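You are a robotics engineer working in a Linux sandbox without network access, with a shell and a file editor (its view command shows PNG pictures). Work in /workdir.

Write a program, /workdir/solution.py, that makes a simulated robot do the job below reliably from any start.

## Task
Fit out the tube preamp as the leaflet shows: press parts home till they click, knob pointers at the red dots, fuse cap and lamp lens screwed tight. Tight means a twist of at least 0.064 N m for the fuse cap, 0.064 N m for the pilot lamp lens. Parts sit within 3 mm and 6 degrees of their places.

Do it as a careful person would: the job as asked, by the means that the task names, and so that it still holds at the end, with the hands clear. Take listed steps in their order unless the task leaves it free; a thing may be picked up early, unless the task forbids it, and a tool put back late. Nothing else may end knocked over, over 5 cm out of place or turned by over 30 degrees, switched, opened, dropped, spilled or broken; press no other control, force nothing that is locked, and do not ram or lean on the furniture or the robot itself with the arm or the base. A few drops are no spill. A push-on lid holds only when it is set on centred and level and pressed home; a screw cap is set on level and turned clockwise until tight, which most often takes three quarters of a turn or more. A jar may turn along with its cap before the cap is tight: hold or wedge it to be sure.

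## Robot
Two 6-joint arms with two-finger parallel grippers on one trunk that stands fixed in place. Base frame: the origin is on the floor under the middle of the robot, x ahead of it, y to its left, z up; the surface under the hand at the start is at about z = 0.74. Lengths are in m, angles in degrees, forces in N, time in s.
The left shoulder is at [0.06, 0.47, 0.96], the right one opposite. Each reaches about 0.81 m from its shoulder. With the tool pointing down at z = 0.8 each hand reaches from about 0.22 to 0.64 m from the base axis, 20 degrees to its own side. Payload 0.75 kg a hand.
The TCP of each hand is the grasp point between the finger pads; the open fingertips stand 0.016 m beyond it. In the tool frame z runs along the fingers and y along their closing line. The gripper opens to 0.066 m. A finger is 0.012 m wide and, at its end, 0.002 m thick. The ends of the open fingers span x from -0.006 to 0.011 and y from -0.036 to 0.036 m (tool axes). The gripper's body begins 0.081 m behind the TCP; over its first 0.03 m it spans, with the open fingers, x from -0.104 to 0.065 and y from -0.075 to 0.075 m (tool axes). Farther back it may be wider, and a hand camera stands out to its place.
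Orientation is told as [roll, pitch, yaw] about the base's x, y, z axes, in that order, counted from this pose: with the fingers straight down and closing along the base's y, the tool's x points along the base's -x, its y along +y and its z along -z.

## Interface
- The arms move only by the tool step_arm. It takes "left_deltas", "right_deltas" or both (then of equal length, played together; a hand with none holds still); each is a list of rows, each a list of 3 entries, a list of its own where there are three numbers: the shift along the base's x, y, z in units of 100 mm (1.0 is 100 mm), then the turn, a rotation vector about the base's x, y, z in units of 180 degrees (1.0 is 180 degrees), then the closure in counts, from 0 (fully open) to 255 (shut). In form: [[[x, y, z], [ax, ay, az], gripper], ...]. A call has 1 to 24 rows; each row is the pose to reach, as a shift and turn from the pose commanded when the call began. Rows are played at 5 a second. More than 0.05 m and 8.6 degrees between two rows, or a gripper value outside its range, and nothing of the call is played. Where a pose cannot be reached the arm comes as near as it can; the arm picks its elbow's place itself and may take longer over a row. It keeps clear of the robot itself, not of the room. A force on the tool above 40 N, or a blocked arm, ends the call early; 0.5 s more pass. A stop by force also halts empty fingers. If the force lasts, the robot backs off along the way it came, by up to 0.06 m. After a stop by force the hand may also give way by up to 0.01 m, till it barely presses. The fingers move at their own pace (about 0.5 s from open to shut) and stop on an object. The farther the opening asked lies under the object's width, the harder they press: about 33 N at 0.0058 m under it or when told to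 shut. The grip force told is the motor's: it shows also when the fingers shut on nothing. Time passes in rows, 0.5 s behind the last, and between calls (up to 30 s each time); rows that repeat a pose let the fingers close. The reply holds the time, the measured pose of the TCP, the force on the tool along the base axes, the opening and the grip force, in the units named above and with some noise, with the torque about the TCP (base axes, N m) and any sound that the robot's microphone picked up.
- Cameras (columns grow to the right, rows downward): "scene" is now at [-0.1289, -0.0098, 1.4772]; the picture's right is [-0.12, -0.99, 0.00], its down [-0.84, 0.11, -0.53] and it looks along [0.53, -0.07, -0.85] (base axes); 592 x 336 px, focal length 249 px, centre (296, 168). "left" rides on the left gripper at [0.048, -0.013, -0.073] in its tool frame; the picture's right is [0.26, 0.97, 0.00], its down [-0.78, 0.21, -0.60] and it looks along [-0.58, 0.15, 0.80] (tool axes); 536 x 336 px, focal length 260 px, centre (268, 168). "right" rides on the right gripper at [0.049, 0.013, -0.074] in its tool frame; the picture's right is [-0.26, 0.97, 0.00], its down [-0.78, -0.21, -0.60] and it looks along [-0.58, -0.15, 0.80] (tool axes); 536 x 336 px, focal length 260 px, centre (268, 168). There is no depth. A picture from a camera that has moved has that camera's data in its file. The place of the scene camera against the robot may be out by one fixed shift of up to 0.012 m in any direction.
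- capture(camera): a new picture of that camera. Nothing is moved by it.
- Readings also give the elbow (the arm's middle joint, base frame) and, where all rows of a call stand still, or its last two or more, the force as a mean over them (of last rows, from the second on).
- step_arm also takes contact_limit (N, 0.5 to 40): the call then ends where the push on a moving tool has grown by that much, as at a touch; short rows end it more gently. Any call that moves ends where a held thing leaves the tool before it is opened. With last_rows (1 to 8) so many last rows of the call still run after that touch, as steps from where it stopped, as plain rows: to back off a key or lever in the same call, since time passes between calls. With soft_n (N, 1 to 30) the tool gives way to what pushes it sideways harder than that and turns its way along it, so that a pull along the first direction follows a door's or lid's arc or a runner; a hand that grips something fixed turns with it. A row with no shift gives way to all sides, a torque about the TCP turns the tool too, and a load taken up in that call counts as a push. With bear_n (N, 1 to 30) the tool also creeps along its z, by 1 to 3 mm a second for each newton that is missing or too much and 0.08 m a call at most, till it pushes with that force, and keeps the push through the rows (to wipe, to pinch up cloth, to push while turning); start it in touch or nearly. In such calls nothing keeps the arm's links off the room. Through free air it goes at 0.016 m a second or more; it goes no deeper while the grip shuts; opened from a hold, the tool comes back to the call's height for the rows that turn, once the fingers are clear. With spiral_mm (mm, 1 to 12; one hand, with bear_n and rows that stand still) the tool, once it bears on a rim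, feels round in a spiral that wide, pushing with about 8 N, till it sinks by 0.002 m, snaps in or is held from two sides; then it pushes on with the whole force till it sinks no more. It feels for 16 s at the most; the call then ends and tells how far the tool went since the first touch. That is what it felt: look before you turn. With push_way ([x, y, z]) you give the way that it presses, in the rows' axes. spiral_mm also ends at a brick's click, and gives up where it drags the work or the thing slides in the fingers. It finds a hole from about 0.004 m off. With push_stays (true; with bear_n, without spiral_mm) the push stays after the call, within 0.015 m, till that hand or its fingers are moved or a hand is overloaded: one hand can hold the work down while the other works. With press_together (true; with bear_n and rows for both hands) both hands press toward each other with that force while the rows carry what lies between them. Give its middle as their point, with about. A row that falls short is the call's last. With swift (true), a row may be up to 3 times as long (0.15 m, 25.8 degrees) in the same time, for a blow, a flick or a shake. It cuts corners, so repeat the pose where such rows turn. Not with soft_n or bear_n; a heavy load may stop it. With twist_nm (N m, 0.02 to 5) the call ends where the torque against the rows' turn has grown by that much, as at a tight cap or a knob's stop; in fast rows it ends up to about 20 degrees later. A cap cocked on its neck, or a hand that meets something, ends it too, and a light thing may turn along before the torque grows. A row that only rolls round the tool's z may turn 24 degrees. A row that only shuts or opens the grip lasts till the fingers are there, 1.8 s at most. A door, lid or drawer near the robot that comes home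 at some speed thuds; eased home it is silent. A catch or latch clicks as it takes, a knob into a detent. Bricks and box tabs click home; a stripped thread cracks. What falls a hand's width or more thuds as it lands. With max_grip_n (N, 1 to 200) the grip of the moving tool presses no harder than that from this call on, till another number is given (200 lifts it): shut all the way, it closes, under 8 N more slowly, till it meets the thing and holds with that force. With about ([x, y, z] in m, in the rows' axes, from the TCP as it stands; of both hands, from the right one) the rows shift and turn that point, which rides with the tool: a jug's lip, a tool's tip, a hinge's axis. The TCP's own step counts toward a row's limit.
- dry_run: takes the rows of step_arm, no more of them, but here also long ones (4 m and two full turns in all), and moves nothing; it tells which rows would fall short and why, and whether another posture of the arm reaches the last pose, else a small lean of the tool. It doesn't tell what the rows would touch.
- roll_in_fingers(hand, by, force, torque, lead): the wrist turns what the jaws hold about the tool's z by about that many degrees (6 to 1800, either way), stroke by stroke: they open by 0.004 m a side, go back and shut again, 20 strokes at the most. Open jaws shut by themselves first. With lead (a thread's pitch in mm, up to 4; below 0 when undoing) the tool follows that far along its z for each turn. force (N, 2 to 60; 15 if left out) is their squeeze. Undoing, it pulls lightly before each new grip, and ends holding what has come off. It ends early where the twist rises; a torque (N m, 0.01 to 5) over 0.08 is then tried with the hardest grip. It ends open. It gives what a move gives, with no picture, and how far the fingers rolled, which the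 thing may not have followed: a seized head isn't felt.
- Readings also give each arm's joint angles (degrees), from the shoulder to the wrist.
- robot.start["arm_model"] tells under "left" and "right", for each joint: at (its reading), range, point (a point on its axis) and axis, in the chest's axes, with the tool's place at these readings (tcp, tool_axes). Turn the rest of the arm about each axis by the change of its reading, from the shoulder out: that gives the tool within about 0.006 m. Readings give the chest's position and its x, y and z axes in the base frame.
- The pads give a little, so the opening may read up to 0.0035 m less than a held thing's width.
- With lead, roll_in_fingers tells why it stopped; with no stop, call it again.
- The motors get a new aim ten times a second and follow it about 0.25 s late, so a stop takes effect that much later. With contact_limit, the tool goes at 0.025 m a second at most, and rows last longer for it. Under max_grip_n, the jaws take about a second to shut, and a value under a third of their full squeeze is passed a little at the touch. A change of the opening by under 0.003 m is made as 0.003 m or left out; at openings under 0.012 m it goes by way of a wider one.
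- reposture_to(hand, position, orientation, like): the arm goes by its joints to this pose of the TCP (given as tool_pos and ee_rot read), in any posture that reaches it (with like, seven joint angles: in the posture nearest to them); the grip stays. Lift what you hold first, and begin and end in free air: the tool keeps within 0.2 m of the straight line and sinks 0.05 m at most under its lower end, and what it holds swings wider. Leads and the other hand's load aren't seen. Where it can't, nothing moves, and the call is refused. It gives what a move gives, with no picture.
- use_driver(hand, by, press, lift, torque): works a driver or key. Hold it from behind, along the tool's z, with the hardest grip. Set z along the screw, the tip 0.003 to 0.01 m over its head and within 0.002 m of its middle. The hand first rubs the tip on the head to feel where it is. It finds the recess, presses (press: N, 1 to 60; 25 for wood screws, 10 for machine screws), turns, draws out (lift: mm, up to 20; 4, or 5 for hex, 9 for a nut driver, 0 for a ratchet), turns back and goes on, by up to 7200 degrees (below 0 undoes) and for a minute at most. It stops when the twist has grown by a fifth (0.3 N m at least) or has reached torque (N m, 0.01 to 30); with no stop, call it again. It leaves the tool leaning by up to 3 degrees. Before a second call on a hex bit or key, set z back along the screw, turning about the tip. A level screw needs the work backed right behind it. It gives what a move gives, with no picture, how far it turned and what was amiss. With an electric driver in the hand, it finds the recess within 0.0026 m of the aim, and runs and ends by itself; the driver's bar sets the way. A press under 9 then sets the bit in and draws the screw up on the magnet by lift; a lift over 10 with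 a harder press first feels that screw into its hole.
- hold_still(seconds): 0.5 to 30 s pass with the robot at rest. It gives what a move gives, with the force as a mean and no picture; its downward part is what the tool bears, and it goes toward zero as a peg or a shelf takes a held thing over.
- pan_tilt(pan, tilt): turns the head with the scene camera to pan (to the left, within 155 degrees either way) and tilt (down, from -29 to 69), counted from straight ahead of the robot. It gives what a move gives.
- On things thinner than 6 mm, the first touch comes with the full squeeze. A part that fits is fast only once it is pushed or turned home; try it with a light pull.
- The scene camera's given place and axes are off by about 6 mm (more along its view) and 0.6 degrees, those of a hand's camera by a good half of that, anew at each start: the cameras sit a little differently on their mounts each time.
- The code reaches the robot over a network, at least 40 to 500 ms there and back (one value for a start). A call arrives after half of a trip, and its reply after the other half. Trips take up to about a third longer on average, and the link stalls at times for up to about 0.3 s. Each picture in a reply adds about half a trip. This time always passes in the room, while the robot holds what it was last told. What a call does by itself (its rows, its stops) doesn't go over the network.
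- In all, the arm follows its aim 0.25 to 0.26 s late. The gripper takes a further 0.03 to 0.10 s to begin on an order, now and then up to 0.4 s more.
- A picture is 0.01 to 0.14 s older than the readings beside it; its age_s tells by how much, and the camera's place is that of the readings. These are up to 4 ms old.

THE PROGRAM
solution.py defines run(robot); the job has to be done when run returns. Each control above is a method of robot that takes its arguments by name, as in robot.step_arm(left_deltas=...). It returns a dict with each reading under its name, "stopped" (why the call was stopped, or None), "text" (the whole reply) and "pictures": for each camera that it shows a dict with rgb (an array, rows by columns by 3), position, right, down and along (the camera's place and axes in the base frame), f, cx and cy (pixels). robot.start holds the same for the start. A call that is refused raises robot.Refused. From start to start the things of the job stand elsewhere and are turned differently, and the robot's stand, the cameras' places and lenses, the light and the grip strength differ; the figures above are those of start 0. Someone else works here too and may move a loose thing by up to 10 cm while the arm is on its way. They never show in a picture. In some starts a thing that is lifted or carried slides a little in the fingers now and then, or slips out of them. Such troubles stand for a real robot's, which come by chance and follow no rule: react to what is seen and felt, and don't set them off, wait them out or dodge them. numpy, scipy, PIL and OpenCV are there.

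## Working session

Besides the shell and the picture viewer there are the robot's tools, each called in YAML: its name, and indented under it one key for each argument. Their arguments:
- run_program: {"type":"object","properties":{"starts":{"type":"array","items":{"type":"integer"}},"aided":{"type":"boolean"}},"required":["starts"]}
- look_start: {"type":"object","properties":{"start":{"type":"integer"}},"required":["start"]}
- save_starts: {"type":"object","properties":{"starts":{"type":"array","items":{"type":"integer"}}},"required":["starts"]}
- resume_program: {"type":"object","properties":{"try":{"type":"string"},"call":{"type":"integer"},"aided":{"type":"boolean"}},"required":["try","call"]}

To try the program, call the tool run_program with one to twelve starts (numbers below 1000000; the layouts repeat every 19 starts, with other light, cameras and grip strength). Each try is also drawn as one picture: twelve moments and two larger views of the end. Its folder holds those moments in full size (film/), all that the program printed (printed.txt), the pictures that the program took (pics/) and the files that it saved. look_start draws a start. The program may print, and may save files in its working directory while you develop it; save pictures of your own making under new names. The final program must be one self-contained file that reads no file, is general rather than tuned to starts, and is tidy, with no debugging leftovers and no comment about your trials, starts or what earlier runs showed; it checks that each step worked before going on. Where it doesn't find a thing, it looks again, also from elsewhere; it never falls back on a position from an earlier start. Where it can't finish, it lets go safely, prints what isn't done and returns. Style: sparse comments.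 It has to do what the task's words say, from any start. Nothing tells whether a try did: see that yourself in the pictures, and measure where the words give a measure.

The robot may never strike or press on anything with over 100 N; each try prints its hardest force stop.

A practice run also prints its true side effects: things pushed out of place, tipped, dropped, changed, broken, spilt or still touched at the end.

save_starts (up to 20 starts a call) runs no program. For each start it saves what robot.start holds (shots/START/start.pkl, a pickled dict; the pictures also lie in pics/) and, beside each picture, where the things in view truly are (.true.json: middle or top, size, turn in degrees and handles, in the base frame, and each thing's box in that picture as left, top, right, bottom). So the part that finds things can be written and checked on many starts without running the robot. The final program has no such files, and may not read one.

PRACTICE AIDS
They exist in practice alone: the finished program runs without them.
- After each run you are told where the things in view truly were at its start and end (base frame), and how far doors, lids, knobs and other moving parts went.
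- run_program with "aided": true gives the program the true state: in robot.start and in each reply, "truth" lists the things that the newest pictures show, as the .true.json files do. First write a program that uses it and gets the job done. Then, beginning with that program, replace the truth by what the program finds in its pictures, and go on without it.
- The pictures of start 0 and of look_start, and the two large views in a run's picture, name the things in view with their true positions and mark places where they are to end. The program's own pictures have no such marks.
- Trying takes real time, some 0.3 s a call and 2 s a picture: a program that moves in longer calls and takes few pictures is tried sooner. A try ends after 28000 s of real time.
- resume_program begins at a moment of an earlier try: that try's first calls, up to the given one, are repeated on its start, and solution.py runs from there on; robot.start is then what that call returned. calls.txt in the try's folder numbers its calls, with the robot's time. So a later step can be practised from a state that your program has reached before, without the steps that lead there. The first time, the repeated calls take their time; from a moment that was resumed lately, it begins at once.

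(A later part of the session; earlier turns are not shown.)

```bash
cd /workdir && cmp solution.py runs/036_start78/solution.py && cmp solution.py runs/034_start66/solution.py && echo "identical to the tested file"; grep -nE "^(import|from) " solution.py; grep -nE "open\(|pickle|truth|#dev|imwrite|start [0-9]|trial|practice" solution.py; grep -nE "^\s*# [^-]|  # " solution.py; awk 'length>120' solution.py | wc -l
```

```text
identical to the tested file
2:from collections import namedtuple
3:from copy import copy
4:from functools import cache
5:from itertools import combinations, count, permutations, product
7:import cv2
8:import numpy as np
9:from scipy.spatial.transform import Rotation
15:# Heights that a part can stand at, from the top plate of the chassis; HOLES are those of the rack.
217:# The chassis frame has its origin in the middle of the top plate, x away from the robot.
218:# Printed marks as x, y and half sizes: four red dots, the dial ticks, then the words.
714:PLAY = np.radians([0.14, 0.8, 0.34, 0.08, 0.13, 0.10])     # half the friction band of each joint
715:SAG = np.radians([0, -1.2, -0.32, 0, -0.14, 0])            # the middle of that band
718:# Three cross-sections of a finger from its pad's middle line, a little on the large side.
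724:# Gripper body, camera and motor as boxes in the tool frame.
1039:# Views of the printed marks: fingertip place in mm, then heading, tilt and roll in degrees.
1138:# The chassis, a little low so that fingertips may come near its top, and its mains transformer.
1268:# Views of loose parts: the point looked at, from the middle of their area, and its distance in mm, then rise and turn.
1274:# Aims of the tries at a seat, away from the shoulder: this is where sight and arm are least sure.
1276:TURNING_GRIP, TIGHT = 25, 0.11     # the twist asked for, and what friction may add to its reading
1306:    # ------------------------------------------------------------ moving
1345:    # ------------------------------------------------------------ looking
1529:    # ------------------------------------------------------------ taking and putting
1647:    # ------------------------------------------------------------ fitting
0
```

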